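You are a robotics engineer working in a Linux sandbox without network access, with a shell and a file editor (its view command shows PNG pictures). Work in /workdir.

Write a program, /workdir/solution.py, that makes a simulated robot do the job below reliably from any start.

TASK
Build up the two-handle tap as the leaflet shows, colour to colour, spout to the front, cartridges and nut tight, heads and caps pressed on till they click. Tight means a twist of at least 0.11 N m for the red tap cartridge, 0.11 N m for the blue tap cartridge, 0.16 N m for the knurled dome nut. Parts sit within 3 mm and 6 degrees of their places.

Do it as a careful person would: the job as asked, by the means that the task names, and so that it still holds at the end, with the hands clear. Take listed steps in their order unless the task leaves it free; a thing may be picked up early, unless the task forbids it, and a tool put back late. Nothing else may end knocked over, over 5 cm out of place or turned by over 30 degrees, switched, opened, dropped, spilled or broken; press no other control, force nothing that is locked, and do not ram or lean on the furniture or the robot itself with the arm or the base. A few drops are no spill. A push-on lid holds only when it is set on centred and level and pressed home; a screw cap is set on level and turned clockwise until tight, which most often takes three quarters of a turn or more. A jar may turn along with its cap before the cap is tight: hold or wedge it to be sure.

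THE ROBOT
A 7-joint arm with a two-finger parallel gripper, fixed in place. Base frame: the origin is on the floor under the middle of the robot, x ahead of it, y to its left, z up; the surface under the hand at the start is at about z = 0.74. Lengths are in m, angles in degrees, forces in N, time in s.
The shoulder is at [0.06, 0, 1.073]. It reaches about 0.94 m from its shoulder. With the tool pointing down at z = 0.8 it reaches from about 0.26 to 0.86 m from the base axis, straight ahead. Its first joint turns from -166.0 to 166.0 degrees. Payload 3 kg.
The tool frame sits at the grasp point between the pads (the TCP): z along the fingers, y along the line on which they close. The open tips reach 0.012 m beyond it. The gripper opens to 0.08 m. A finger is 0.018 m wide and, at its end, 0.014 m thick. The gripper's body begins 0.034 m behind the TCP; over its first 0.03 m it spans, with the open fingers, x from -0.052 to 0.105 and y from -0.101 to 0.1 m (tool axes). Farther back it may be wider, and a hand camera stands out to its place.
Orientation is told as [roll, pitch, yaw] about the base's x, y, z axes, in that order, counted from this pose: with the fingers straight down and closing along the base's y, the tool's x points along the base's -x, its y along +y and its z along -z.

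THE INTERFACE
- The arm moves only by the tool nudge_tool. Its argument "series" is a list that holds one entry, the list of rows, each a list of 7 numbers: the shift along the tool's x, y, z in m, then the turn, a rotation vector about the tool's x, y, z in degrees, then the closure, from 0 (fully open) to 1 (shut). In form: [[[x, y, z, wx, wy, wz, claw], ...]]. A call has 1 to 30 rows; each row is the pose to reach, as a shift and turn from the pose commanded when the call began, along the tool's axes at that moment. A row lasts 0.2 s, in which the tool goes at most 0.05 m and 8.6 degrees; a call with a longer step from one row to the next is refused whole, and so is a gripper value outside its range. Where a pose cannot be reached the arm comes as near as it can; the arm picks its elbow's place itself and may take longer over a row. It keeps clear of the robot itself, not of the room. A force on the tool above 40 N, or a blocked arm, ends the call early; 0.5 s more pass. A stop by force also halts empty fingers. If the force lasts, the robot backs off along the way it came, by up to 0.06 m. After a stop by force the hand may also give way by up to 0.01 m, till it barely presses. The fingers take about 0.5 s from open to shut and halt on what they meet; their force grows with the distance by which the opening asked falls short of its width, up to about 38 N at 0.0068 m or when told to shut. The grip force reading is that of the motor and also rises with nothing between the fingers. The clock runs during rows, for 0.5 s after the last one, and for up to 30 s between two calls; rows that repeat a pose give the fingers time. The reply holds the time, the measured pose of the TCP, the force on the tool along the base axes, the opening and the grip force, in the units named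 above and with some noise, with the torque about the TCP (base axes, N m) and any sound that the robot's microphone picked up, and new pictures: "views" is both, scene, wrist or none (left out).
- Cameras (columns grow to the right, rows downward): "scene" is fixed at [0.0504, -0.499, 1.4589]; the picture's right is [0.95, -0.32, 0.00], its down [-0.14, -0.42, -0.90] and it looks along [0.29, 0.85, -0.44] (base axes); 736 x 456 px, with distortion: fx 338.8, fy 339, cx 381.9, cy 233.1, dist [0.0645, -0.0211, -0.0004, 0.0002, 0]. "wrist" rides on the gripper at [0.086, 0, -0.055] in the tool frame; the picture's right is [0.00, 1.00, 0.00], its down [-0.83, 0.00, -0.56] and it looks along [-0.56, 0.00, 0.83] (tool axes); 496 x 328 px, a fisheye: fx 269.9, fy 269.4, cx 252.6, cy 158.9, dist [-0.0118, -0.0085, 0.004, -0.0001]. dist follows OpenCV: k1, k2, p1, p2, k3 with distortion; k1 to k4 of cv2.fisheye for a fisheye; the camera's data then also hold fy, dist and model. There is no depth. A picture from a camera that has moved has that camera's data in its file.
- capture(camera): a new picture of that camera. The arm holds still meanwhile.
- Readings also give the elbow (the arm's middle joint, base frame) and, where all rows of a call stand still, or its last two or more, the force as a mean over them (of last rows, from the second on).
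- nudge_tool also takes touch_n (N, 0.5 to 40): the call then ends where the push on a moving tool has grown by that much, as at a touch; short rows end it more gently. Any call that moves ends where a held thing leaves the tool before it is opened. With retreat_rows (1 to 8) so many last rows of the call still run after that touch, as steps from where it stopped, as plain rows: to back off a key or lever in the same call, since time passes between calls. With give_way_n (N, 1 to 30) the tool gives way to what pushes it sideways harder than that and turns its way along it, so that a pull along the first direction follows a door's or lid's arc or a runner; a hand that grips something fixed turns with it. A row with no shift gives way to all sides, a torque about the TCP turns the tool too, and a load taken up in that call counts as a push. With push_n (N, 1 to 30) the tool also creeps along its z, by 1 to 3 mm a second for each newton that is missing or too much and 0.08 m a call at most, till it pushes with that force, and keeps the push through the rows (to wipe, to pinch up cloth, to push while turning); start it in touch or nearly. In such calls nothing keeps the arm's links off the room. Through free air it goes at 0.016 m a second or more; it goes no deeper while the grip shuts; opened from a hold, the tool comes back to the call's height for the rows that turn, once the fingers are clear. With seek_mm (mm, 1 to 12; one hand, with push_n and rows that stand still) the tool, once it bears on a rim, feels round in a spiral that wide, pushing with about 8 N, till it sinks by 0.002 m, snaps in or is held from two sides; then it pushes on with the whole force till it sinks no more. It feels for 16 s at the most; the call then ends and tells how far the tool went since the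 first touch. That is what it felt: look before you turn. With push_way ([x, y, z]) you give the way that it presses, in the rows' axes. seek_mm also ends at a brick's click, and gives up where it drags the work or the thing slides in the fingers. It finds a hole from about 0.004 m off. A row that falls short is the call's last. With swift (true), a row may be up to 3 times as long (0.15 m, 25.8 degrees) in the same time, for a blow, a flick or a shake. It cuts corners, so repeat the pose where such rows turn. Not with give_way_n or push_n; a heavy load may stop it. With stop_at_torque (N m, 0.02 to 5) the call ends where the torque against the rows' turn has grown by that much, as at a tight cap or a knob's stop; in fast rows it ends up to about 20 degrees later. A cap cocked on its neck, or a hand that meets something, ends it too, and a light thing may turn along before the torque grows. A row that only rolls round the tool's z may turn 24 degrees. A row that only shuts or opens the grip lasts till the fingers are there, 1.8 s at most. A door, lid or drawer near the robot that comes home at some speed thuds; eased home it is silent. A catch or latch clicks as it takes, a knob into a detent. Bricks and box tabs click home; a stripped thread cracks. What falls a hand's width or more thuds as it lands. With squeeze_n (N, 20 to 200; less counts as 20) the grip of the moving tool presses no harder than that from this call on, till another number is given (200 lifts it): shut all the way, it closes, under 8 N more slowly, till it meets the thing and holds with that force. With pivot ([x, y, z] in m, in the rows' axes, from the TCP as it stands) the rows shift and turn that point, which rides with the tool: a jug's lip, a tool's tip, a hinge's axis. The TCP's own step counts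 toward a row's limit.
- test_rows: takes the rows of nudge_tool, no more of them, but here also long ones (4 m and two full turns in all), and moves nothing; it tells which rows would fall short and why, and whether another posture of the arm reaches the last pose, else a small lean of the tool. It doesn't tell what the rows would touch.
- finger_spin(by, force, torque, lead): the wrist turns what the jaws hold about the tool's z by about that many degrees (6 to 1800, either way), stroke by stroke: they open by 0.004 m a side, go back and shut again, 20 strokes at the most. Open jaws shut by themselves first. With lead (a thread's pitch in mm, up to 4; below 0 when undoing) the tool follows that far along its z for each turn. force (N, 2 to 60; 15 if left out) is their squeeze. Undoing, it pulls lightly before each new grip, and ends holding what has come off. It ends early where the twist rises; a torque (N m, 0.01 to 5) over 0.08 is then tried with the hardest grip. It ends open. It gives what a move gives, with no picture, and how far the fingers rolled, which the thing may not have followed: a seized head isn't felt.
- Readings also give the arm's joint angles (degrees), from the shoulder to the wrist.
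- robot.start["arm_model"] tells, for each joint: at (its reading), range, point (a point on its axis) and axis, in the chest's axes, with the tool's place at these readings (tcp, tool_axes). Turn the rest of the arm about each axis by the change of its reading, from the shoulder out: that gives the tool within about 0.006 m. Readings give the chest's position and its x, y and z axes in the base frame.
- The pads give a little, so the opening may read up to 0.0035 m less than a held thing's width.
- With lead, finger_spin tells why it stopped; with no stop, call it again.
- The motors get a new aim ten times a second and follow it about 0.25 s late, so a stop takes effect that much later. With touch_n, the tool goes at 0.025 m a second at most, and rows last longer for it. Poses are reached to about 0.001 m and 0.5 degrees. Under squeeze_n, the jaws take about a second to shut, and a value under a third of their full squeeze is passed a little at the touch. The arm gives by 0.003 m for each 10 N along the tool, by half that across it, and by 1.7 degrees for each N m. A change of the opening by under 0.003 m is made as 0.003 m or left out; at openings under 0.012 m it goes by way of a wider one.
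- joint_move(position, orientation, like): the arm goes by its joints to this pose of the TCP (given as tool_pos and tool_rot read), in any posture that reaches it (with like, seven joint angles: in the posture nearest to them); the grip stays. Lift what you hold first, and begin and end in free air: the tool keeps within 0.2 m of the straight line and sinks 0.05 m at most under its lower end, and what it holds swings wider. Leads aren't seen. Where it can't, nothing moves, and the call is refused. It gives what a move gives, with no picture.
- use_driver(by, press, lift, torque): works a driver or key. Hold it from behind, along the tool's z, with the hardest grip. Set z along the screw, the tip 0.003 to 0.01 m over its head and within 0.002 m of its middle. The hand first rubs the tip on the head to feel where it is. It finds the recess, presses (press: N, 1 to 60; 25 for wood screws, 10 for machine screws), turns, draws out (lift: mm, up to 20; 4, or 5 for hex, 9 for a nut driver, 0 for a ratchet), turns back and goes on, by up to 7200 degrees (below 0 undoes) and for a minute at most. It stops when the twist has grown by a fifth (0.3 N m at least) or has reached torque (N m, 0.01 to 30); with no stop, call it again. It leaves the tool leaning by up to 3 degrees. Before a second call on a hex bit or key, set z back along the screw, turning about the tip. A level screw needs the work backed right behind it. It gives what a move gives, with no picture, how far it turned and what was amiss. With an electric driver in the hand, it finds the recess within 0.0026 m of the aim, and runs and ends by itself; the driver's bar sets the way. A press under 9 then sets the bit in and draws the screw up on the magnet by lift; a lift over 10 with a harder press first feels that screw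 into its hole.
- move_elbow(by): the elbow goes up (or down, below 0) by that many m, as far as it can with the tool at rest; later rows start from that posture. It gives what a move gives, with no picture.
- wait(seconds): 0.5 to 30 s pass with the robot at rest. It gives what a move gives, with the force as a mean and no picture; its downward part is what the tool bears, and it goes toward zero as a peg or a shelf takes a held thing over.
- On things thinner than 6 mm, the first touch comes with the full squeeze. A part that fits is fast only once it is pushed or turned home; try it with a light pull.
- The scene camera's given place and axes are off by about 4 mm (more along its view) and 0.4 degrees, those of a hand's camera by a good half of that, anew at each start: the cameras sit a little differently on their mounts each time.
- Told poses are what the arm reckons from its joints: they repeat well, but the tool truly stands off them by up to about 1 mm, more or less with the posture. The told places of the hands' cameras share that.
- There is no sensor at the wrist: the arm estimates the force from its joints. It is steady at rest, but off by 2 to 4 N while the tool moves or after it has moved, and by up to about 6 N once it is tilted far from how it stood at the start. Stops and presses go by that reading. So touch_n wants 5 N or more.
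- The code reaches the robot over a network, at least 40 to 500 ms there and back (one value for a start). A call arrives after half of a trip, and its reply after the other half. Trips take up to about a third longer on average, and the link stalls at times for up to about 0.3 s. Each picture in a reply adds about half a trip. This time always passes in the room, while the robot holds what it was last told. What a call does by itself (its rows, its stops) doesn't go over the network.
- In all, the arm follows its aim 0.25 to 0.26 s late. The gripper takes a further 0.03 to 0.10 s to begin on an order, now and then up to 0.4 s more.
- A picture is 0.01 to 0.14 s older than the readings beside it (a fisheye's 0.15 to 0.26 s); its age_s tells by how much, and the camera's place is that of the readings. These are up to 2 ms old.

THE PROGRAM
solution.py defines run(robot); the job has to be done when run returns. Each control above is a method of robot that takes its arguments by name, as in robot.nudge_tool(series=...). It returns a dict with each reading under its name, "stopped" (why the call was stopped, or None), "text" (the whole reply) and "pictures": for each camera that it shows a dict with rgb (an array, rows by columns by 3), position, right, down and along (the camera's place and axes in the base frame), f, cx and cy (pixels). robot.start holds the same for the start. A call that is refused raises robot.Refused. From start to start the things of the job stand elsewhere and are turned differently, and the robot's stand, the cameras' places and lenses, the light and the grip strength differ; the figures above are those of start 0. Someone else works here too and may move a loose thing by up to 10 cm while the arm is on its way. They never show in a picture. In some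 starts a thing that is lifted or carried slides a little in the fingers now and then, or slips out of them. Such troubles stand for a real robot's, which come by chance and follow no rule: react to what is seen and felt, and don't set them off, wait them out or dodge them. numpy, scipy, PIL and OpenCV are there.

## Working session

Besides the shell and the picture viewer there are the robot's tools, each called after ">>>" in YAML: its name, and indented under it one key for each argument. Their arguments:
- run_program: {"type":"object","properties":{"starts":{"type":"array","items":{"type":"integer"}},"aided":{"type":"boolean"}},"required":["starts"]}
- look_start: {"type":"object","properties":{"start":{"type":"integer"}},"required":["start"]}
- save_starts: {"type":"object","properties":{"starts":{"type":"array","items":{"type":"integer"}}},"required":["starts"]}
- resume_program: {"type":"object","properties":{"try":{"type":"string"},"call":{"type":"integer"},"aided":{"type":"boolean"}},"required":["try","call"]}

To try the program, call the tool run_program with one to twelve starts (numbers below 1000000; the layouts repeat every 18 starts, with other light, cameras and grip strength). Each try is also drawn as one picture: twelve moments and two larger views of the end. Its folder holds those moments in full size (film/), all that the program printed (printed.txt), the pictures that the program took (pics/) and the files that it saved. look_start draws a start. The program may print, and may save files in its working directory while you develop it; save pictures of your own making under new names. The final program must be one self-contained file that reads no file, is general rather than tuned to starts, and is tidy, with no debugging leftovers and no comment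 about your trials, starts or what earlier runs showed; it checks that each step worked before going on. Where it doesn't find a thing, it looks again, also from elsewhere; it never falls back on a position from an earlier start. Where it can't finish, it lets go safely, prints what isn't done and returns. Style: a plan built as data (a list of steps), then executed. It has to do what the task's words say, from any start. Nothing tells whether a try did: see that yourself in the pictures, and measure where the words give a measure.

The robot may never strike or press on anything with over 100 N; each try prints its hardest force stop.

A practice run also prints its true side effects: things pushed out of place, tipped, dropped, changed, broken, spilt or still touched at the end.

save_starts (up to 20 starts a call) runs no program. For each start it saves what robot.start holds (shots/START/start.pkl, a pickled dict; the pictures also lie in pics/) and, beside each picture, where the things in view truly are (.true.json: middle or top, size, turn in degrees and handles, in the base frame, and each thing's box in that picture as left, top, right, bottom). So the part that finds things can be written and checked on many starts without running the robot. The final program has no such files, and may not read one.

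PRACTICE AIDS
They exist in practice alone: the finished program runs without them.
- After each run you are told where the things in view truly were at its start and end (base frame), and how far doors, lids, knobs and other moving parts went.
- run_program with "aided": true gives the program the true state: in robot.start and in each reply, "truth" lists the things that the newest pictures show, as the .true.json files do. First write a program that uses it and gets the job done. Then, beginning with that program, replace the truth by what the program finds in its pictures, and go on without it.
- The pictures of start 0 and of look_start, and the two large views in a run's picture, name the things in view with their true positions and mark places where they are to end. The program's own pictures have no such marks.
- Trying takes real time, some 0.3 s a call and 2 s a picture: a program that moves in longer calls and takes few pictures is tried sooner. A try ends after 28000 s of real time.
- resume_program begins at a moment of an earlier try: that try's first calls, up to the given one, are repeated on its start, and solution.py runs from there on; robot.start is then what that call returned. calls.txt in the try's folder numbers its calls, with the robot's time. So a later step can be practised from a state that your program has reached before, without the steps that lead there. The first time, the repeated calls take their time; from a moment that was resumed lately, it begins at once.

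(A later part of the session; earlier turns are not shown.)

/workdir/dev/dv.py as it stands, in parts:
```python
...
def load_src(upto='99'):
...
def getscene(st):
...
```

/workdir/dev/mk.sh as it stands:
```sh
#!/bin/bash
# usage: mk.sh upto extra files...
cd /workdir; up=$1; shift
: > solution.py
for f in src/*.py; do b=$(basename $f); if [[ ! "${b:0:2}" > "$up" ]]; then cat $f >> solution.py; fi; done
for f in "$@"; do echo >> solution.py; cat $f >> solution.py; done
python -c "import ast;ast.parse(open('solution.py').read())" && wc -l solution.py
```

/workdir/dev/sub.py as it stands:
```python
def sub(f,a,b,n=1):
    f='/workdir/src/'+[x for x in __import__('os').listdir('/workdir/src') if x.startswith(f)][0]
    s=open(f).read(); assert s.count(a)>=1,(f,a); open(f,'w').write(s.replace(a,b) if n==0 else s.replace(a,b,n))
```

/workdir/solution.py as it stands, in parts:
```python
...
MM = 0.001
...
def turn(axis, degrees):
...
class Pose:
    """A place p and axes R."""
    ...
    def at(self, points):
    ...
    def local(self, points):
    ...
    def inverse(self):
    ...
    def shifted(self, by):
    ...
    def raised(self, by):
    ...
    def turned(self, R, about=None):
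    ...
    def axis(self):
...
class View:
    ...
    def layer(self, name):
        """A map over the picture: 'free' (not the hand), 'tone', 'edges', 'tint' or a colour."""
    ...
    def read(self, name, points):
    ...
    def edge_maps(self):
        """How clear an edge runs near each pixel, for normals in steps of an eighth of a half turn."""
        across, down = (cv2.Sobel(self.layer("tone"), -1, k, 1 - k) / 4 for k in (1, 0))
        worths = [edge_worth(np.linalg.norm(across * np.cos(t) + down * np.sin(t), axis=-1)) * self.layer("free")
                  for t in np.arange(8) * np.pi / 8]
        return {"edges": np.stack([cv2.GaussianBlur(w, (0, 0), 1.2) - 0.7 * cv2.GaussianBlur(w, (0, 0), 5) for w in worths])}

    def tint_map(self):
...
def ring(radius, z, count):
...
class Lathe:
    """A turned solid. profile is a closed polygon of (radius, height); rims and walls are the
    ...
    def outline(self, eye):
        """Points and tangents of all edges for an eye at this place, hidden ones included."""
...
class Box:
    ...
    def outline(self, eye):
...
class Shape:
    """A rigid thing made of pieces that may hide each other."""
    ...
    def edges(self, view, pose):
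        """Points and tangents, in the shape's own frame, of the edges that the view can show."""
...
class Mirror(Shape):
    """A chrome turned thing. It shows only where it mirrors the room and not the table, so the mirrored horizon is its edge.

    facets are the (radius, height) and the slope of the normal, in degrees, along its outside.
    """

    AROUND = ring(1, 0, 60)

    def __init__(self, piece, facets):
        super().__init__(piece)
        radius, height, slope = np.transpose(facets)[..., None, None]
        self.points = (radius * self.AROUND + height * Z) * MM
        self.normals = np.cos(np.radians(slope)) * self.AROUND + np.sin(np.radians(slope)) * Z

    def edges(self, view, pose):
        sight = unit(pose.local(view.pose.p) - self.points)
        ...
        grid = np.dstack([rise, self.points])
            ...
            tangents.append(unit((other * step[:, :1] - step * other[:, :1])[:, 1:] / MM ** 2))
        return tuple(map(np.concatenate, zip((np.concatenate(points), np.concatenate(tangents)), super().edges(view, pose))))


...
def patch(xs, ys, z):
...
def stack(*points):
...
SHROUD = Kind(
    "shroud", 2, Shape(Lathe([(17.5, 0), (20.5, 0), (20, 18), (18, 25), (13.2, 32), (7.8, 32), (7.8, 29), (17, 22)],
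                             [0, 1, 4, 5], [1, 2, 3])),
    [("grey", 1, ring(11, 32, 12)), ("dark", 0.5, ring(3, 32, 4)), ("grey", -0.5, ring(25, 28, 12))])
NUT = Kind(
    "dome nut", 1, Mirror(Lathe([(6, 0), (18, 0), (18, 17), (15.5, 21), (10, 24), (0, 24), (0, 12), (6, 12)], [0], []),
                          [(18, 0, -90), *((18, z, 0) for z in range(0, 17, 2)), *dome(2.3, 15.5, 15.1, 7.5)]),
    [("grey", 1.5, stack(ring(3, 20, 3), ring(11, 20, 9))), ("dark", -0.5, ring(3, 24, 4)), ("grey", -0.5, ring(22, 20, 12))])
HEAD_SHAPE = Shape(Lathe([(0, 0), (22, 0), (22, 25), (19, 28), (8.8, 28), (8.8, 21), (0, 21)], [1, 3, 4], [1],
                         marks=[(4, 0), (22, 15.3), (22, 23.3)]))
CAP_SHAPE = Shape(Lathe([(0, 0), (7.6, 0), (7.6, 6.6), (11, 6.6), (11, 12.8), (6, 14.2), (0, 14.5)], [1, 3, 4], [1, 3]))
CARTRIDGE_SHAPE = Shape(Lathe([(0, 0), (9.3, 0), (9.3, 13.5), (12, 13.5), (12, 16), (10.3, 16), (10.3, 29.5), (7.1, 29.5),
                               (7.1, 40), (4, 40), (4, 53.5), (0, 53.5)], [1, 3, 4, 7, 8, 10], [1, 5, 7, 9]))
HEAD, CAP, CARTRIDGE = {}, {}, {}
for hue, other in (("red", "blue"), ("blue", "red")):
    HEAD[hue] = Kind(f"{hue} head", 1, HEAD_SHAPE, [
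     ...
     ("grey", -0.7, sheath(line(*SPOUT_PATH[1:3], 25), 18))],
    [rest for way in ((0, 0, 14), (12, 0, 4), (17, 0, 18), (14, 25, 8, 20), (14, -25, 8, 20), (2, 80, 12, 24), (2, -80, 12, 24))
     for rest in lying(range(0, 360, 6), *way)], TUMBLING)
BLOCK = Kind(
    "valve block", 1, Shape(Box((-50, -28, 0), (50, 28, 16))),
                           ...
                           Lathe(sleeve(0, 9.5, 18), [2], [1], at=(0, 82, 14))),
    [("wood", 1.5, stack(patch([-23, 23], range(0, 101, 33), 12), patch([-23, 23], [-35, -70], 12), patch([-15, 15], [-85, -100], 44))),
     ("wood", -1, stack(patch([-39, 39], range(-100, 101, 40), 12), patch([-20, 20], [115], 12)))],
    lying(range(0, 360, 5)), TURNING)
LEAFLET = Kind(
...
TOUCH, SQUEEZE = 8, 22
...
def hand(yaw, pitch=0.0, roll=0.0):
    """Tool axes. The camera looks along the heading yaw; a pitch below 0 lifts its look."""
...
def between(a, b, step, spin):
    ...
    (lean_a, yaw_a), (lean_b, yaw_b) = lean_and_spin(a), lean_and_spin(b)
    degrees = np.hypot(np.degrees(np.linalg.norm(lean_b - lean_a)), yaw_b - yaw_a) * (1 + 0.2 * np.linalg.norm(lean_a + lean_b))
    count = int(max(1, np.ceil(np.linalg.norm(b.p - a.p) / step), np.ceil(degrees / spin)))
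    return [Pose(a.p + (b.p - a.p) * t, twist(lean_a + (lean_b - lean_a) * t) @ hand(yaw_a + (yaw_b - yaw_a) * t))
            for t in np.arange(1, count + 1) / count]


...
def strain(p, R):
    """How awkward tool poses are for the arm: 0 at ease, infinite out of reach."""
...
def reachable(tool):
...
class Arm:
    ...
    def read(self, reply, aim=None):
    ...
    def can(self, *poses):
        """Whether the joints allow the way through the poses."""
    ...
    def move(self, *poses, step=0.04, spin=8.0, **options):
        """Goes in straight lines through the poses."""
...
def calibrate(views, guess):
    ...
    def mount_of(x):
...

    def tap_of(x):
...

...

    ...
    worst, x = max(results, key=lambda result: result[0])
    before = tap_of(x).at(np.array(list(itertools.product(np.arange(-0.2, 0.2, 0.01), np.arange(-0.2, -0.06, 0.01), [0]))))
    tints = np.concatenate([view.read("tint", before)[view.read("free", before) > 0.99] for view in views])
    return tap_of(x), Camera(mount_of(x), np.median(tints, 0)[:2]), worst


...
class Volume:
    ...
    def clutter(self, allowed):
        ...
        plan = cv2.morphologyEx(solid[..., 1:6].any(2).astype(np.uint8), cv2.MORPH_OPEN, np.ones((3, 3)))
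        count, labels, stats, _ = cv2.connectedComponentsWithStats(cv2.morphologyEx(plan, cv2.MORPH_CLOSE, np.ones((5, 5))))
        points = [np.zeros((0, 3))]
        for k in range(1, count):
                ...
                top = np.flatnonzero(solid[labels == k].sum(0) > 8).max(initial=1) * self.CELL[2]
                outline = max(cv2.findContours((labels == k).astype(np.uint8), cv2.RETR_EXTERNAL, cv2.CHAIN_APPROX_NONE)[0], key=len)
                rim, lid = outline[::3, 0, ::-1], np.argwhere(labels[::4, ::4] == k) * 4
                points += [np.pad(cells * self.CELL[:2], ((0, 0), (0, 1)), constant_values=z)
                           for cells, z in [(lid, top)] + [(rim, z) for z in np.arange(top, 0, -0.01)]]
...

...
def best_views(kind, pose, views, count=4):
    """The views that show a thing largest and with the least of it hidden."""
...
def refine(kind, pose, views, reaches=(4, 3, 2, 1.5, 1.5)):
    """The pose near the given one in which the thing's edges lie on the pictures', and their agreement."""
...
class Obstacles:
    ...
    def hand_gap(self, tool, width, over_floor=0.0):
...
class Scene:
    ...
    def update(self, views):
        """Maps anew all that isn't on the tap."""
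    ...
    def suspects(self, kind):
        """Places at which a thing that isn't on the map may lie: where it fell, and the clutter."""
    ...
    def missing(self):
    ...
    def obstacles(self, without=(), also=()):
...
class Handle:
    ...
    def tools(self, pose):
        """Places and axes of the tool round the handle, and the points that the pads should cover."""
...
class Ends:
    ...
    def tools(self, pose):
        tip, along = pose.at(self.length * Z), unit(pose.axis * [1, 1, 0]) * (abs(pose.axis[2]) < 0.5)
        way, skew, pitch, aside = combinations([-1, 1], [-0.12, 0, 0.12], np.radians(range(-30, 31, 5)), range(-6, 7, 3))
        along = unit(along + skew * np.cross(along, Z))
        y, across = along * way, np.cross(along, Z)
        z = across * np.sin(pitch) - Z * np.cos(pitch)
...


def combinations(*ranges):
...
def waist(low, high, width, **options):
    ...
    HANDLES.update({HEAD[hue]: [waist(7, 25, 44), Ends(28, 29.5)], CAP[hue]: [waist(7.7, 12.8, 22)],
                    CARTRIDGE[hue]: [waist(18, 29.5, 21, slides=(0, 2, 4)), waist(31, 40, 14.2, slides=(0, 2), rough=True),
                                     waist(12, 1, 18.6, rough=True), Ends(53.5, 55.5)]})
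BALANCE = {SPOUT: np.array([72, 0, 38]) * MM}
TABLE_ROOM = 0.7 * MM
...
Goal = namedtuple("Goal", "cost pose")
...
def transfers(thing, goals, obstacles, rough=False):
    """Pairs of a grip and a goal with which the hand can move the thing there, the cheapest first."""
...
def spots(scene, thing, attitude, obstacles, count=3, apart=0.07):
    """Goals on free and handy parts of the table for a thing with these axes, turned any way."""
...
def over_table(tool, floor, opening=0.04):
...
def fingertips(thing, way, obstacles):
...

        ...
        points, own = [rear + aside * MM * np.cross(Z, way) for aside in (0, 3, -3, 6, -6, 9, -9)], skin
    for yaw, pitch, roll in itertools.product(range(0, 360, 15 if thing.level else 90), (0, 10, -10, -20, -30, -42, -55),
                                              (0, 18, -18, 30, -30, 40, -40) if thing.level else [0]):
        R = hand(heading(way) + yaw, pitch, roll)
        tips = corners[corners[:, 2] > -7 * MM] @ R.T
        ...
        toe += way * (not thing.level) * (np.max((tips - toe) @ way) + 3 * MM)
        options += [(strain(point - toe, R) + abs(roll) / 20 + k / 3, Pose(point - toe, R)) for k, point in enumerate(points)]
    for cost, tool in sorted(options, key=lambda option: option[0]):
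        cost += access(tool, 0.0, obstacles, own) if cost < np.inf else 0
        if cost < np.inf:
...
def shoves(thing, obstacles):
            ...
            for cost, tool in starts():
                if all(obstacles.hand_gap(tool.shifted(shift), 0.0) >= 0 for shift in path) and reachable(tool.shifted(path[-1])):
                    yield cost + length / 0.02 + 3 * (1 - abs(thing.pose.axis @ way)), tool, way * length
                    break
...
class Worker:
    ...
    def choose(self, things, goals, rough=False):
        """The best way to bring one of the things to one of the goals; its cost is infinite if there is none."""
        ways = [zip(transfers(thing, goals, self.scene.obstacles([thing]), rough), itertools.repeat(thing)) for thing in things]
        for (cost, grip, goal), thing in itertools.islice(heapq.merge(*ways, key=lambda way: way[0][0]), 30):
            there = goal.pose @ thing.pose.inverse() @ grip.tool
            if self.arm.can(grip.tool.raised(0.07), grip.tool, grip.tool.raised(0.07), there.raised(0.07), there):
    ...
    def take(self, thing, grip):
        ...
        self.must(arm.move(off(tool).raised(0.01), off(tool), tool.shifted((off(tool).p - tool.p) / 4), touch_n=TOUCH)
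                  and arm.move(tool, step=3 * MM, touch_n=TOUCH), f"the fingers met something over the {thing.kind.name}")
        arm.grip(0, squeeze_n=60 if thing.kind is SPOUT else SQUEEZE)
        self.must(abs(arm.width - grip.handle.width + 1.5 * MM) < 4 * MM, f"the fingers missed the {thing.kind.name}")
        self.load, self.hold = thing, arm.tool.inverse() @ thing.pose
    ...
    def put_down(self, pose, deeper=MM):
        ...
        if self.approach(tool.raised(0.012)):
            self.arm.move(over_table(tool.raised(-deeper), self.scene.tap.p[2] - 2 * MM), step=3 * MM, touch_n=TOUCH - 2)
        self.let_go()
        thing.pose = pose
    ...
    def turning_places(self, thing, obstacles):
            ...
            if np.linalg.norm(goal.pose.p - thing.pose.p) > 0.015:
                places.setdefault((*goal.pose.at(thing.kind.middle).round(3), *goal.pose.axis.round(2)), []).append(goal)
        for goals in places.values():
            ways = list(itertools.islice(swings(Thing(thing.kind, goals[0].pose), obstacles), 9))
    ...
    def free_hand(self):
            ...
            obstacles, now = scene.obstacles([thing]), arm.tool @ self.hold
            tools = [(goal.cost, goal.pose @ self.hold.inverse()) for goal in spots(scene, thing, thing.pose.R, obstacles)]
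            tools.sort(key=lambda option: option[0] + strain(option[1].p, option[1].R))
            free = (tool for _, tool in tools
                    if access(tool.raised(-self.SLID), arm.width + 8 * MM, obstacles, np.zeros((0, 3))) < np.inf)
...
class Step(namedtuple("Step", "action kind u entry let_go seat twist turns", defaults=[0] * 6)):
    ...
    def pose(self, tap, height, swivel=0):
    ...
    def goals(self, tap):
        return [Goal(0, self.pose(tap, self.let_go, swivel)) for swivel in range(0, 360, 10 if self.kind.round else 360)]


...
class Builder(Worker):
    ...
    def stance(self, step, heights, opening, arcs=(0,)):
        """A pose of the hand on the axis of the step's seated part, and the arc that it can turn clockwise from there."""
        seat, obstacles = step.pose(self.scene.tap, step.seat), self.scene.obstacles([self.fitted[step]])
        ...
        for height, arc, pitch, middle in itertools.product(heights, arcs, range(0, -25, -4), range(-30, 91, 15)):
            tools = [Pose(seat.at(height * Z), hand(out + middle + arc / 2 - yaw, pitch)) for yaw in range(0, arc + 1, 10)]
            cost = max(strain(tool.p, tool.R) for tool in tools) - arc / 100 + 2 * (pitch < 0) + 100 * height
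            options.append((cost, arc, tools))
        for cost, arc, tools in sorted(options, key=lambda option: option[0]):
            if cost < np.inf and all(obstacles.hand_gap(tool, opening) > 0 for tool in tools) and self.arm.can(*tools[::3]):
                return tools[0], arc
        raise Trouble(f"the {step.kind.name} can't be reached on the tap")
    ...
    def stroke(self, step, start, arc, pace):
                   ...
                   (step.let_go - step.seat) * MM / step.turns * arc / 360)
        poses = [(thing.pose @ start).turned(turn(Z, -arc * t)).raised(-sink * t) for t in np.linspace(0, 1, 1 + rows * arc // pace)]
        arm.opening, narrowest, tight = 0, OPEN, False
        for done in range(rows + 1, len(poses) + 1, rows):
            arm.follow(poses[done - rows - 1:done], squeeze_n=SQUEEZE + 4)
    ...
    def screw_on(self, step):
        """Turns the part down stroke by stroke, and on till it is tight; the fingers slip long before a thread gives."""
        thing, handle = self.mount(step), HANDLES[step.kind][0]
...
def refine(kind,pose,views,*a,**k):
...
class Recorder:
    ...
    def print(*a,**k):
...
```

```bash
cd /workdir/dev; cat > e2.py <<'EOF'
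from sub import sub
sub('20','''        return {"edges": np.stack([cv2.GaussianBlur(w, (0, 0), 1.2) - 0.7 * cv2.GaussianBlur(w, (0, 0), 5) for w in worths])}
''','''        lines = [cv2.GaussianBlur(w, (0, 0), 1.2) - 0.7 * cv2.GaussianBlur(w, (0, 0), 5) for w in worths]
        return {"edges": np.stack(lines)}
''')
sub('30','''    """A chrome turned thing. It shows only where it mirrors the room and not the table, so the mirrored horizon is its edge.
''','''    """A chrome turned thing. It stands out only where it mirrors the room, so the mirrored horizon is its edge.
''')
sub('30','''        return tuple(map(np.concatenate, zip((np.concatenate(points), np.concatenate(tangents)), super().edges(view, pose))))
''','''        rim_points, rim_tangents = super().edges(view, pose)
        return np.concatenate(points + [rim_points]), np.concatenate(tangents + [rim_tangents])
''')
sub('35','''("dark", -0.5, ring(3, 24, 4)), ("grey", -0.5, ring(22, 20, 12))])
''','''("dark", -0.5, ring(3, 24, 4)),
     ("grey", -0.5, ring(22, 20, 12))])
''')
sub('35','''CARTRIDGE_SHAPE = Shape(Lathe([(0, 0), (9.3, 0), (9.3, 13.5), (12, 13.5), (12, 16), (10.3, 16), (10.3, 29.5), (7.1, 29.5),
                               (7.1, 40), (4, 40), (4, 53.5), (0, 53.5)], [1, 3, 4, 7, 8, 10], [1, 5, 7, 9]))
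''','''CARTRIDGE_SHAPE = Shape(Lathe([(0, 0), (9.3, 0), (9.3, 13.5), (12, 13.5), (12, 16), (10.3, 16), (10.3, 29.5),
                               (7.1, 29.5), (7.1, 40), (4, 40), (4, 53.5), (0, 53.5)],
                              [1, 3, 4, 7, 8, 10], [1, 5, 7, 9]))
''')
sub('35','''    [rest for way in ((0, 0, 14), (12, 0, 4), (17, 0, 18), (14, 25, 8, 20), (14, -25, 8, 20), (2, 80, 12, 24), (2, -80, 12, 24))
''','''    [rest for way in ((0, 0, 14), (12, 0, 4), (17, 0, 18), (14, 25, 8, 20), (14, -25, 8, 20),
                      (2, 80, 12, 24), (2, -80, 12, 24))
''')
sub('35','''patch([-23, 23], [-35, -70], 12), patch([-15, 15], [-85, -100], 44))),
''','''patch([-23, 23], [-35, -70], 12),
                         patch([-15, 15], [-85, -100], 44))),
''')
sub('40','''    degrees = np.hypot(np.degrees(np.linalg.norm(lean_b - lean_a)), yaw_b - yaw_a) * (1 + 0.2 * np.linalg.norm(lean_a + lean_b))
''','''    degrees = np.hypot(np.degrees(np.linalg.norm(lean_b - lean_a)), yaw_b - yaw_a)
    degrees *= 1 + 0.2 * np.linalg.norm(lean_a + lean_b)
''')
sub('50','''    before = tap_of(x).at(np.array(list(itertools.product(np.arange(-0.2, 0.2, 0.01), np.arange(-0.2, -0.06, 0.01), [0]))))
''','''    before = tap_of(x).at(patch(np.arange(-0.2, 0.2, 0.01), np.arange(-0.2, -0.06, 0.01), 0))
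''')
sub('55','''        count, labels, stats, _ = cv2.connectedComponentsWithStats(cv2.morphologyEx(plan, cv2.MORPH_CLOSE, np.ones((5, 5))))
''','''        plan = cv2.morphologyEx(plan, cv2.MORPH_CLOSE, np.ones((5, 5)))
        count, labels, stats, _ = cv2.connectedComponentsWithStats(plan)
''')
sub('55','''                outline = max(cv2.findContours((labels == k).astype(np.uint8), cv2.RETR_EXTERNAL, cv2.CHAIN_APPROX_NONE)[0], key=len)
                rim, lid = outline[::3, 0, ::-1], np.argwhere(labels[::4, ::4] == k) * 4
''','''                outlines, _ = cv2.findContours((labels == k).astype(np.uint8), cv2.RETR_EXTERNAL, cv2.CHAIN_APPROX_NONE)
                rim, lid = max(outlines, key=len)[::3, 0, ::-1], np.argwhere(labels[::4, ::4] == k) * 4
''')
sub('65','''        way, skew, pitch, aside = combinations([-1, 1], [-0.12, 0, 0.12], np.radians(range(-30, 31, 5)), range(-6, 7, 3))
''','''        way, skew, pitch, aside = combinations([-1, 1], [-0.12, 0, 0.12], np.radians(range(-30, 31, 5)),
                                               range(-6, 7, 3))
''')
sub('65','''                    CARTRIDGE[hue]: [waist(18, 29.5, 21, slides=(0, 2, 4)), waist(31, 40, 14.2, slides=(0, 2), rough=True),
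''','''                    CARTRIDGE[hue]: [waist(18, 29.5, 21, slides=(0, 2, 4)),
                                     waist(31, 40, 14.2, slides=(0, 2), rough=True),
''')
sub('65','''    for yaw, pitch, roll in itertools.product(range(0, 360, 15 if thing.level else 90), (0, 10, -10, -20, -30, -42, -55),
''','''    for yaw, pitch, roll in itertools.product(range(0, 360, 15 if thing.level else 90),
                                              (0, 10, -10, -20, -30, -42, -55),
''')
sub('65','''        options += [(strain(point - toe, R) + abs(roll) / 20 + k / 3, Pose(point - toe, R)) for k, point in enumerate(points)]
''','''        options += [(strain(point - toe, R) + abs(roll) / 20 + k / 3, Pose(point - toe, R))
                    for k, point in enumerate(points)]
''')
sub('65','''                if all(obstacles.hand_gap(tool.shifted(shift), 0.0) >= 0 for shift in path) and reachable(tool.shifted(path[-1])):
''','''                if (all(obstacles.hand_gap(tool.shifted(shift), 0.0) >= 0 for shift in path)
                        and reachable(tool.shifted(path[-1]))):
''')
sub('70','''        ways = [zip(transfers(thing, goals, self.scene.obstacles([thing]), rough), itertools.repeat(thing)) for thing in things]
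''','''        ways = [zip(transfers(thing, goals, self.scene.obstacles([thing]), rough), itertools.repeat(thing))
                for thing in things]
''')
sub('70','''                  and arm.move(tool, step=3 * MM, touch_n=TOUCH), f"the fingers met something over the {thing.kind.name}")
''','''                  and arm.move(tool, step=3 * MM, touch_n=TOUCH),
                  f"the fingers met something over the {thing.kind.name}")
''')
sub('70','''            self.arm.move(over_table(tool.raised(-deeper), self.scene.tap.p[2] - 2 * MM), step=3 * MM, touch_n=TOUCH - 2)
''','''            lowest = over_table(tool.raised(-deeper), self.scene.tap.p[2] - 2 * MM)
            self.arm.move(lowest, step=3 * MM, touch_n=TOUCH - 2)
''')
sub('70','''                places.setdefault((*goal.pose.at(thing.kind.middle).round(3), *goal.pose.axis.round(2)), []).append(goal)
''','''                key = *goal.pose.at(thing.kind.middle).round(3), *goal.pose.axis.round(2)
                places.setdefault(key, []).append(goal)
''')
sub('70','''            tools = [(goal.cost, goal.pose @ self.hold.inverse()) for goal in spots(scene, thing, thing.pose.R, obstacles)]
''','''            tools = [(goal.cost, goal.pose @ self.hold.inverse())
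                     for goal in spots(scene, thing, thing.pose.R, obstacles)]
''')
sub('80','''        return [Goal(0, self.pose(tap, self.let_go, swivel)) for swivel in range(0, 360, 10 if self.kind.round else 360)]
''','''        swivels = range(0, 360, 10) if self.kind.round else [0]
        return [Goal(0, self.pose(tap, self.let_go, swivel)) for swivel in swivels]
''')
sub('80','''"""A pose of the hand on the axis of the step's seated part, and the arc that it can turn clockwise from there."""''','''"""A pose of the hand on the axis of the step's seated part, and the arc that it can then turn clockwise."""''')
sub('80','''            tools = [Pose(seat.at(height * Z), hand(out + middle + arc / 2 - yaw, pitch)) for yaw in range(0, arc + 1, 10)]
''','''            tools = [Pose(seat.at(height * Z), hand(out + middle + arc / 2 - yaw, pitch))
                     for yaw in range(0, arc + 1, 10)]
''')
sub('80','''            if cost < np.inf and all(obstacles.hand_gap(tool, opening) > 0 for tool in tools) and self.arm.can(*tools[::3]):
''','''            if (cost < np.inf and all(obstacles.hand_gap(tool, opening) > 0 for tool in tools)
                    and self.arm.can(*tools[::3])):
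''')
sub('80','''        poses = [(thing.pose @ start).turned(turn(Z, -arc * t)).raised(-sink * t) for t in np.linspace(0, 1, 1 + rows * arc // pace)]
''','''        poses = [(thing.pose @ start).turned(turn(Z, -arc * t)).raised(-sink * t)
                 for t in np.linspace(0, 1, 1 + rows * arc // pace)]
''')
sub('80','''"""Turns the part down stroke by stroke, and on till it is tight; the fingers slip long before a thread gives."""''','''"""Turns the part down stroke by stroke till it is tight; the fingers slip long before a thread gives."""''')
EOF
python e2.py; cd ..; awk 'length>120{print FILENAME":"FNR": "$0}' src/*.py; dev/mk.sh 99; python -m pyflakes solution.py 2>&1 | head; cat dev/dv.py | head -60
```

```text
2075 solution.py
python3.13: No module named pyflakes
import pickle,glob,sys,time,json,os
sys.path.insert(0,'/workdir/dev')
from mont import mont
def load_src(upto='99'):
    g=sys._getframe(1).f_globals
    for f in sorted(glob.glob('/workdir/src/*.py')):
        if os.path.basename(f)[:2]<=upto: exec(compile(open(f).read(),f,'exec'),g)
    exec(HELP,g)
HELP='''
DEBUG=[]
def rot_of(rpy): return Rotation.from_euler('xyz', rpy, degrees=True).as_matrix() @ np.diag([-1.0,1,-1])
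def mkview(r,cam=None): return View(r['pictures']['wrist'],cam or Camera(),Pose(r['tool_pos'],rot_of(r['tool_rot'])),r['gripper_width'])
def overlay(view,items,half=None,size=420,gain=1.5,centre=None):
    px=[view.project(p.at(s.edges(view,p)[0])) for s,p in items]
    allp=np.concatenate(px) if px else np.array([centre])
    c=(allp.min(0)+allp.max(0))/2 if centre is None else np.array(centre); half=half or (allp.max(0)-allp.min(0)).max()*0.6+6
    k=size/(2*half); M=np.array([[k,0,size/2-k*c[0]],[0,k,size/2-k*c[1]]])
    im=cv2.warpAffine(np.clip(view.rgb[:,:,::-1]*gain,0,255).astype(np.uint8),M,(size,size),flags=cv2.INTER_CUBIC)
    for q,col in zip(px,itertools.cycle([(0,255,0),(255,0,255),(0,255,255)])):
        for p in q@M[:,:2].T+M[:,2]: cv2.circle(im,(int(p[0]*16),int(p[1]*16)),16,col,-1,cv2.LINE_AA,4)
    return im
'''
HELP+='''
def getdata(st):
    d=pickle.load(open(f'/workdir/data/{st}.pkl','rb')); m=Camera(Pose(*d['mount']),d.get('tint',(-0.1,0.04)))
    return Pose(*d['tap']),[mkview(r,m) for r in d['replies']],d['truth']
def ortho(tap,V,z=0.01,step=0.002,u=(-0.55,0.52),v=(-0.32,0.3)):
    U,W=np.meshgrid(np.arange(*u,step),np.arange(v[1],v[0],-step)); P=tap.at(np.stack([U,W,z+0*U],-1))
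    acc=0;ws=0
    for view in V:
        px=view.project(P); d=view.pose.p-P; w=(d[...,2]/np.linalg.norm(d,axis=-1))**24*(sample(view.layer('free'),px)>0.99)+1e-12
        acc=acc+w[...,None]*sample(view.rgb.astype(np.float32),px); ws=ws+w
    return np.clip(acc/ws[...,None]*1.2,0,255).astype(np.uint8)[...,::-1].copy()
'''
HELP+='''
def getscene(st):
    tap,V,T=getdata(st); d=pickle.load(open(f'/workdir/data/scene{st}.pkl','rb'))
    sc=Scene(tap)
    for k in ('corners','sides','walls','clutter'): setattr(sc,k,d[k])
    K={k.name:k for k in KINDS+[LEAFLET]}; th=[Thing(K[n],Pose(p,R)) for n,p,R in d['things']]
    sc.leaflet=[t for t in th if t.kind is LEAFLET]; sc.things=[t for t in th if t.kind is not LEAFLET]
    return sc,V,T
TNAME={'shroud':'valve shroud','dome nut':'knurled dome nut','spout':'swivel spout','leaflet':'tap leaflet'}
for h in ('red','blue'): TNAME.update({f'{h} head':f'{h} tap head',f'{h} cap':f'{h} index cap',f'{h} cartridge':f'{h} tap cartridge'})
np.set_printoptions(precision=2,suppress=True,linewidth=200)
'''
HELP+='''
class FakeRobot:
    class Refused(Exception): pass
    def __init__(s,start): s.start=start
    def test_rows(s,**k): return {'text':'ok'}
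def loadrun(run):
    return pickle.load(open(f'/workdir/runs/{run}/rec.pkl','rb'))
def worker_at(rec,k):
    e=rec['dump'][k]; d=e[4]
    w=Builder(FakeRobot(rec['pics'][e[2]-1][1] if e[2] else rec['start']))
    sc=w.scene=Scene(Pose(*d['tap'])); w.arm.camera=Camera(Pose(*d['mount']),d['tint'])
    for k in ('corners','sides','walls','clutter'): setattr(sc,k,d[k])
    K={k.name:k for k in KINDS+[LEAFLET]}; th=[]
    for n,p,R,loose in d['things']:
```

```bash
cd /workdir; cat > dev/lint.py <<'EOF'
import symtable,builtins,ast,re
src=open('/workdir/solution.py').read()
top=symtable.symtable(src,'s','exec'); G={s.get_name() for s in top.get_symbols() if s.is_assigned() or s.is_imported() or s.is_namespace()}
def walk(t):
    for s in t.get_symbols():
        if s.is_global() and s.is_referenced() and s.get_name() not in G and not hasattr(builtins,s.get_name()): print('undefined',s.get_name(),'in',t.get_name())
    for c in t.get_children(): walk(c)
walk(top)
for n in ast.walk(ast.parse(src)):
    if isinstance(n,(ast.FunctionDef,ast.ClassDef)) and len(re.findall(r'\b'+n.name+r'\b',src))<2: print('unused',n.name)
for g in G:
    if len(re.findall(r'\b'+g+r'\b',src))<2: print('unused',g)
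EOF
python dev/lint.py; cd dev; cat > t_sus.py <<'EOF'
from dv import *; load_src()
sc,V,T=getscene(13)
sc.falls[SHROUD]=sc.tap.at([-0.1,0,0.1])
for k in range(7):
    P=sc.suspects(SHROUD); print((sc.tap.local(np.array(P))[:,:2]*1e3).round().tolist()); sc.searched+=P
print(V[0].layer('edges').shape)
print(refine(NUT,[t for t in sc.things if t.kind is NUT][0].pose,best_views(NUT,[t for t in sc.things if t.kind is NUT][0].pose,V))[1])
sc.update(V); print([t.kind.name for t in sc.things], sc.missing(), len(sc.clutter))
EOF
OMP_NUM_THREADS=1 python t_sus.py
```

```text
unused run
unused __matmul__
unused run
[[-100.0, 0.0], [-380.0, -2.0], [-376.0, -112.0], [-434.0, 68.0], [-376.0, -200.0], [-446.0, -58.0], [-460.0, -142.0], [-100.0, 100.0]]
[[-100.0, 0.0], [-0.0, -0.0], [-200.0, -0.0], [-100.0, -100.0], [220.0, 236.0], [-500.0, 12.0], [-418.0, 254.0], [-0.0, 100.0]]
[[-100.0, 0.0], [-200.0, 100.0], [-0.0, -100.0], [-200.0, -100.0], [-476.0, -226.0], [100.0, -0.0], [-100.0, 200.0], [-100.0, -200.0]]
[[-100.0, 0.0], [306.0, 248.0], [-300.0, 50.0], [-300.0, -50.0], [-0.0, 200.0], [100.0, 100.0], [-200.0, 200.0], [100.0, -100.0]]
[[-100.0, 0.0], [-0.0, -200.0], [-200.0, -200.0], [-300.0, 150.0], [100.0, 200.0], [100.0, -200.0], [200.0, -0.0], [200.0, 100.0]]
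[[-100.0, 0.0], [200.0, -100.0], [-400.0, 150.0], [200.0, -200.0], [300.0, -0.0], [300.0, -100.0], [300.0, 100.0], [300.0, -200.0]]
[[-100.0, 0.0]]
(8, 328, 496)
0.6635257932874892
['glide ring', 'glide ring', 'base ring', 'base ring', 'blue cartridge', 'red cap', 'valve block', 'dome nut', 'blue cap', 'red cartridge', 'blue head', 'red head', 'shroud', 'spout', 'spout rest', 'shroud'] [] 2058
```

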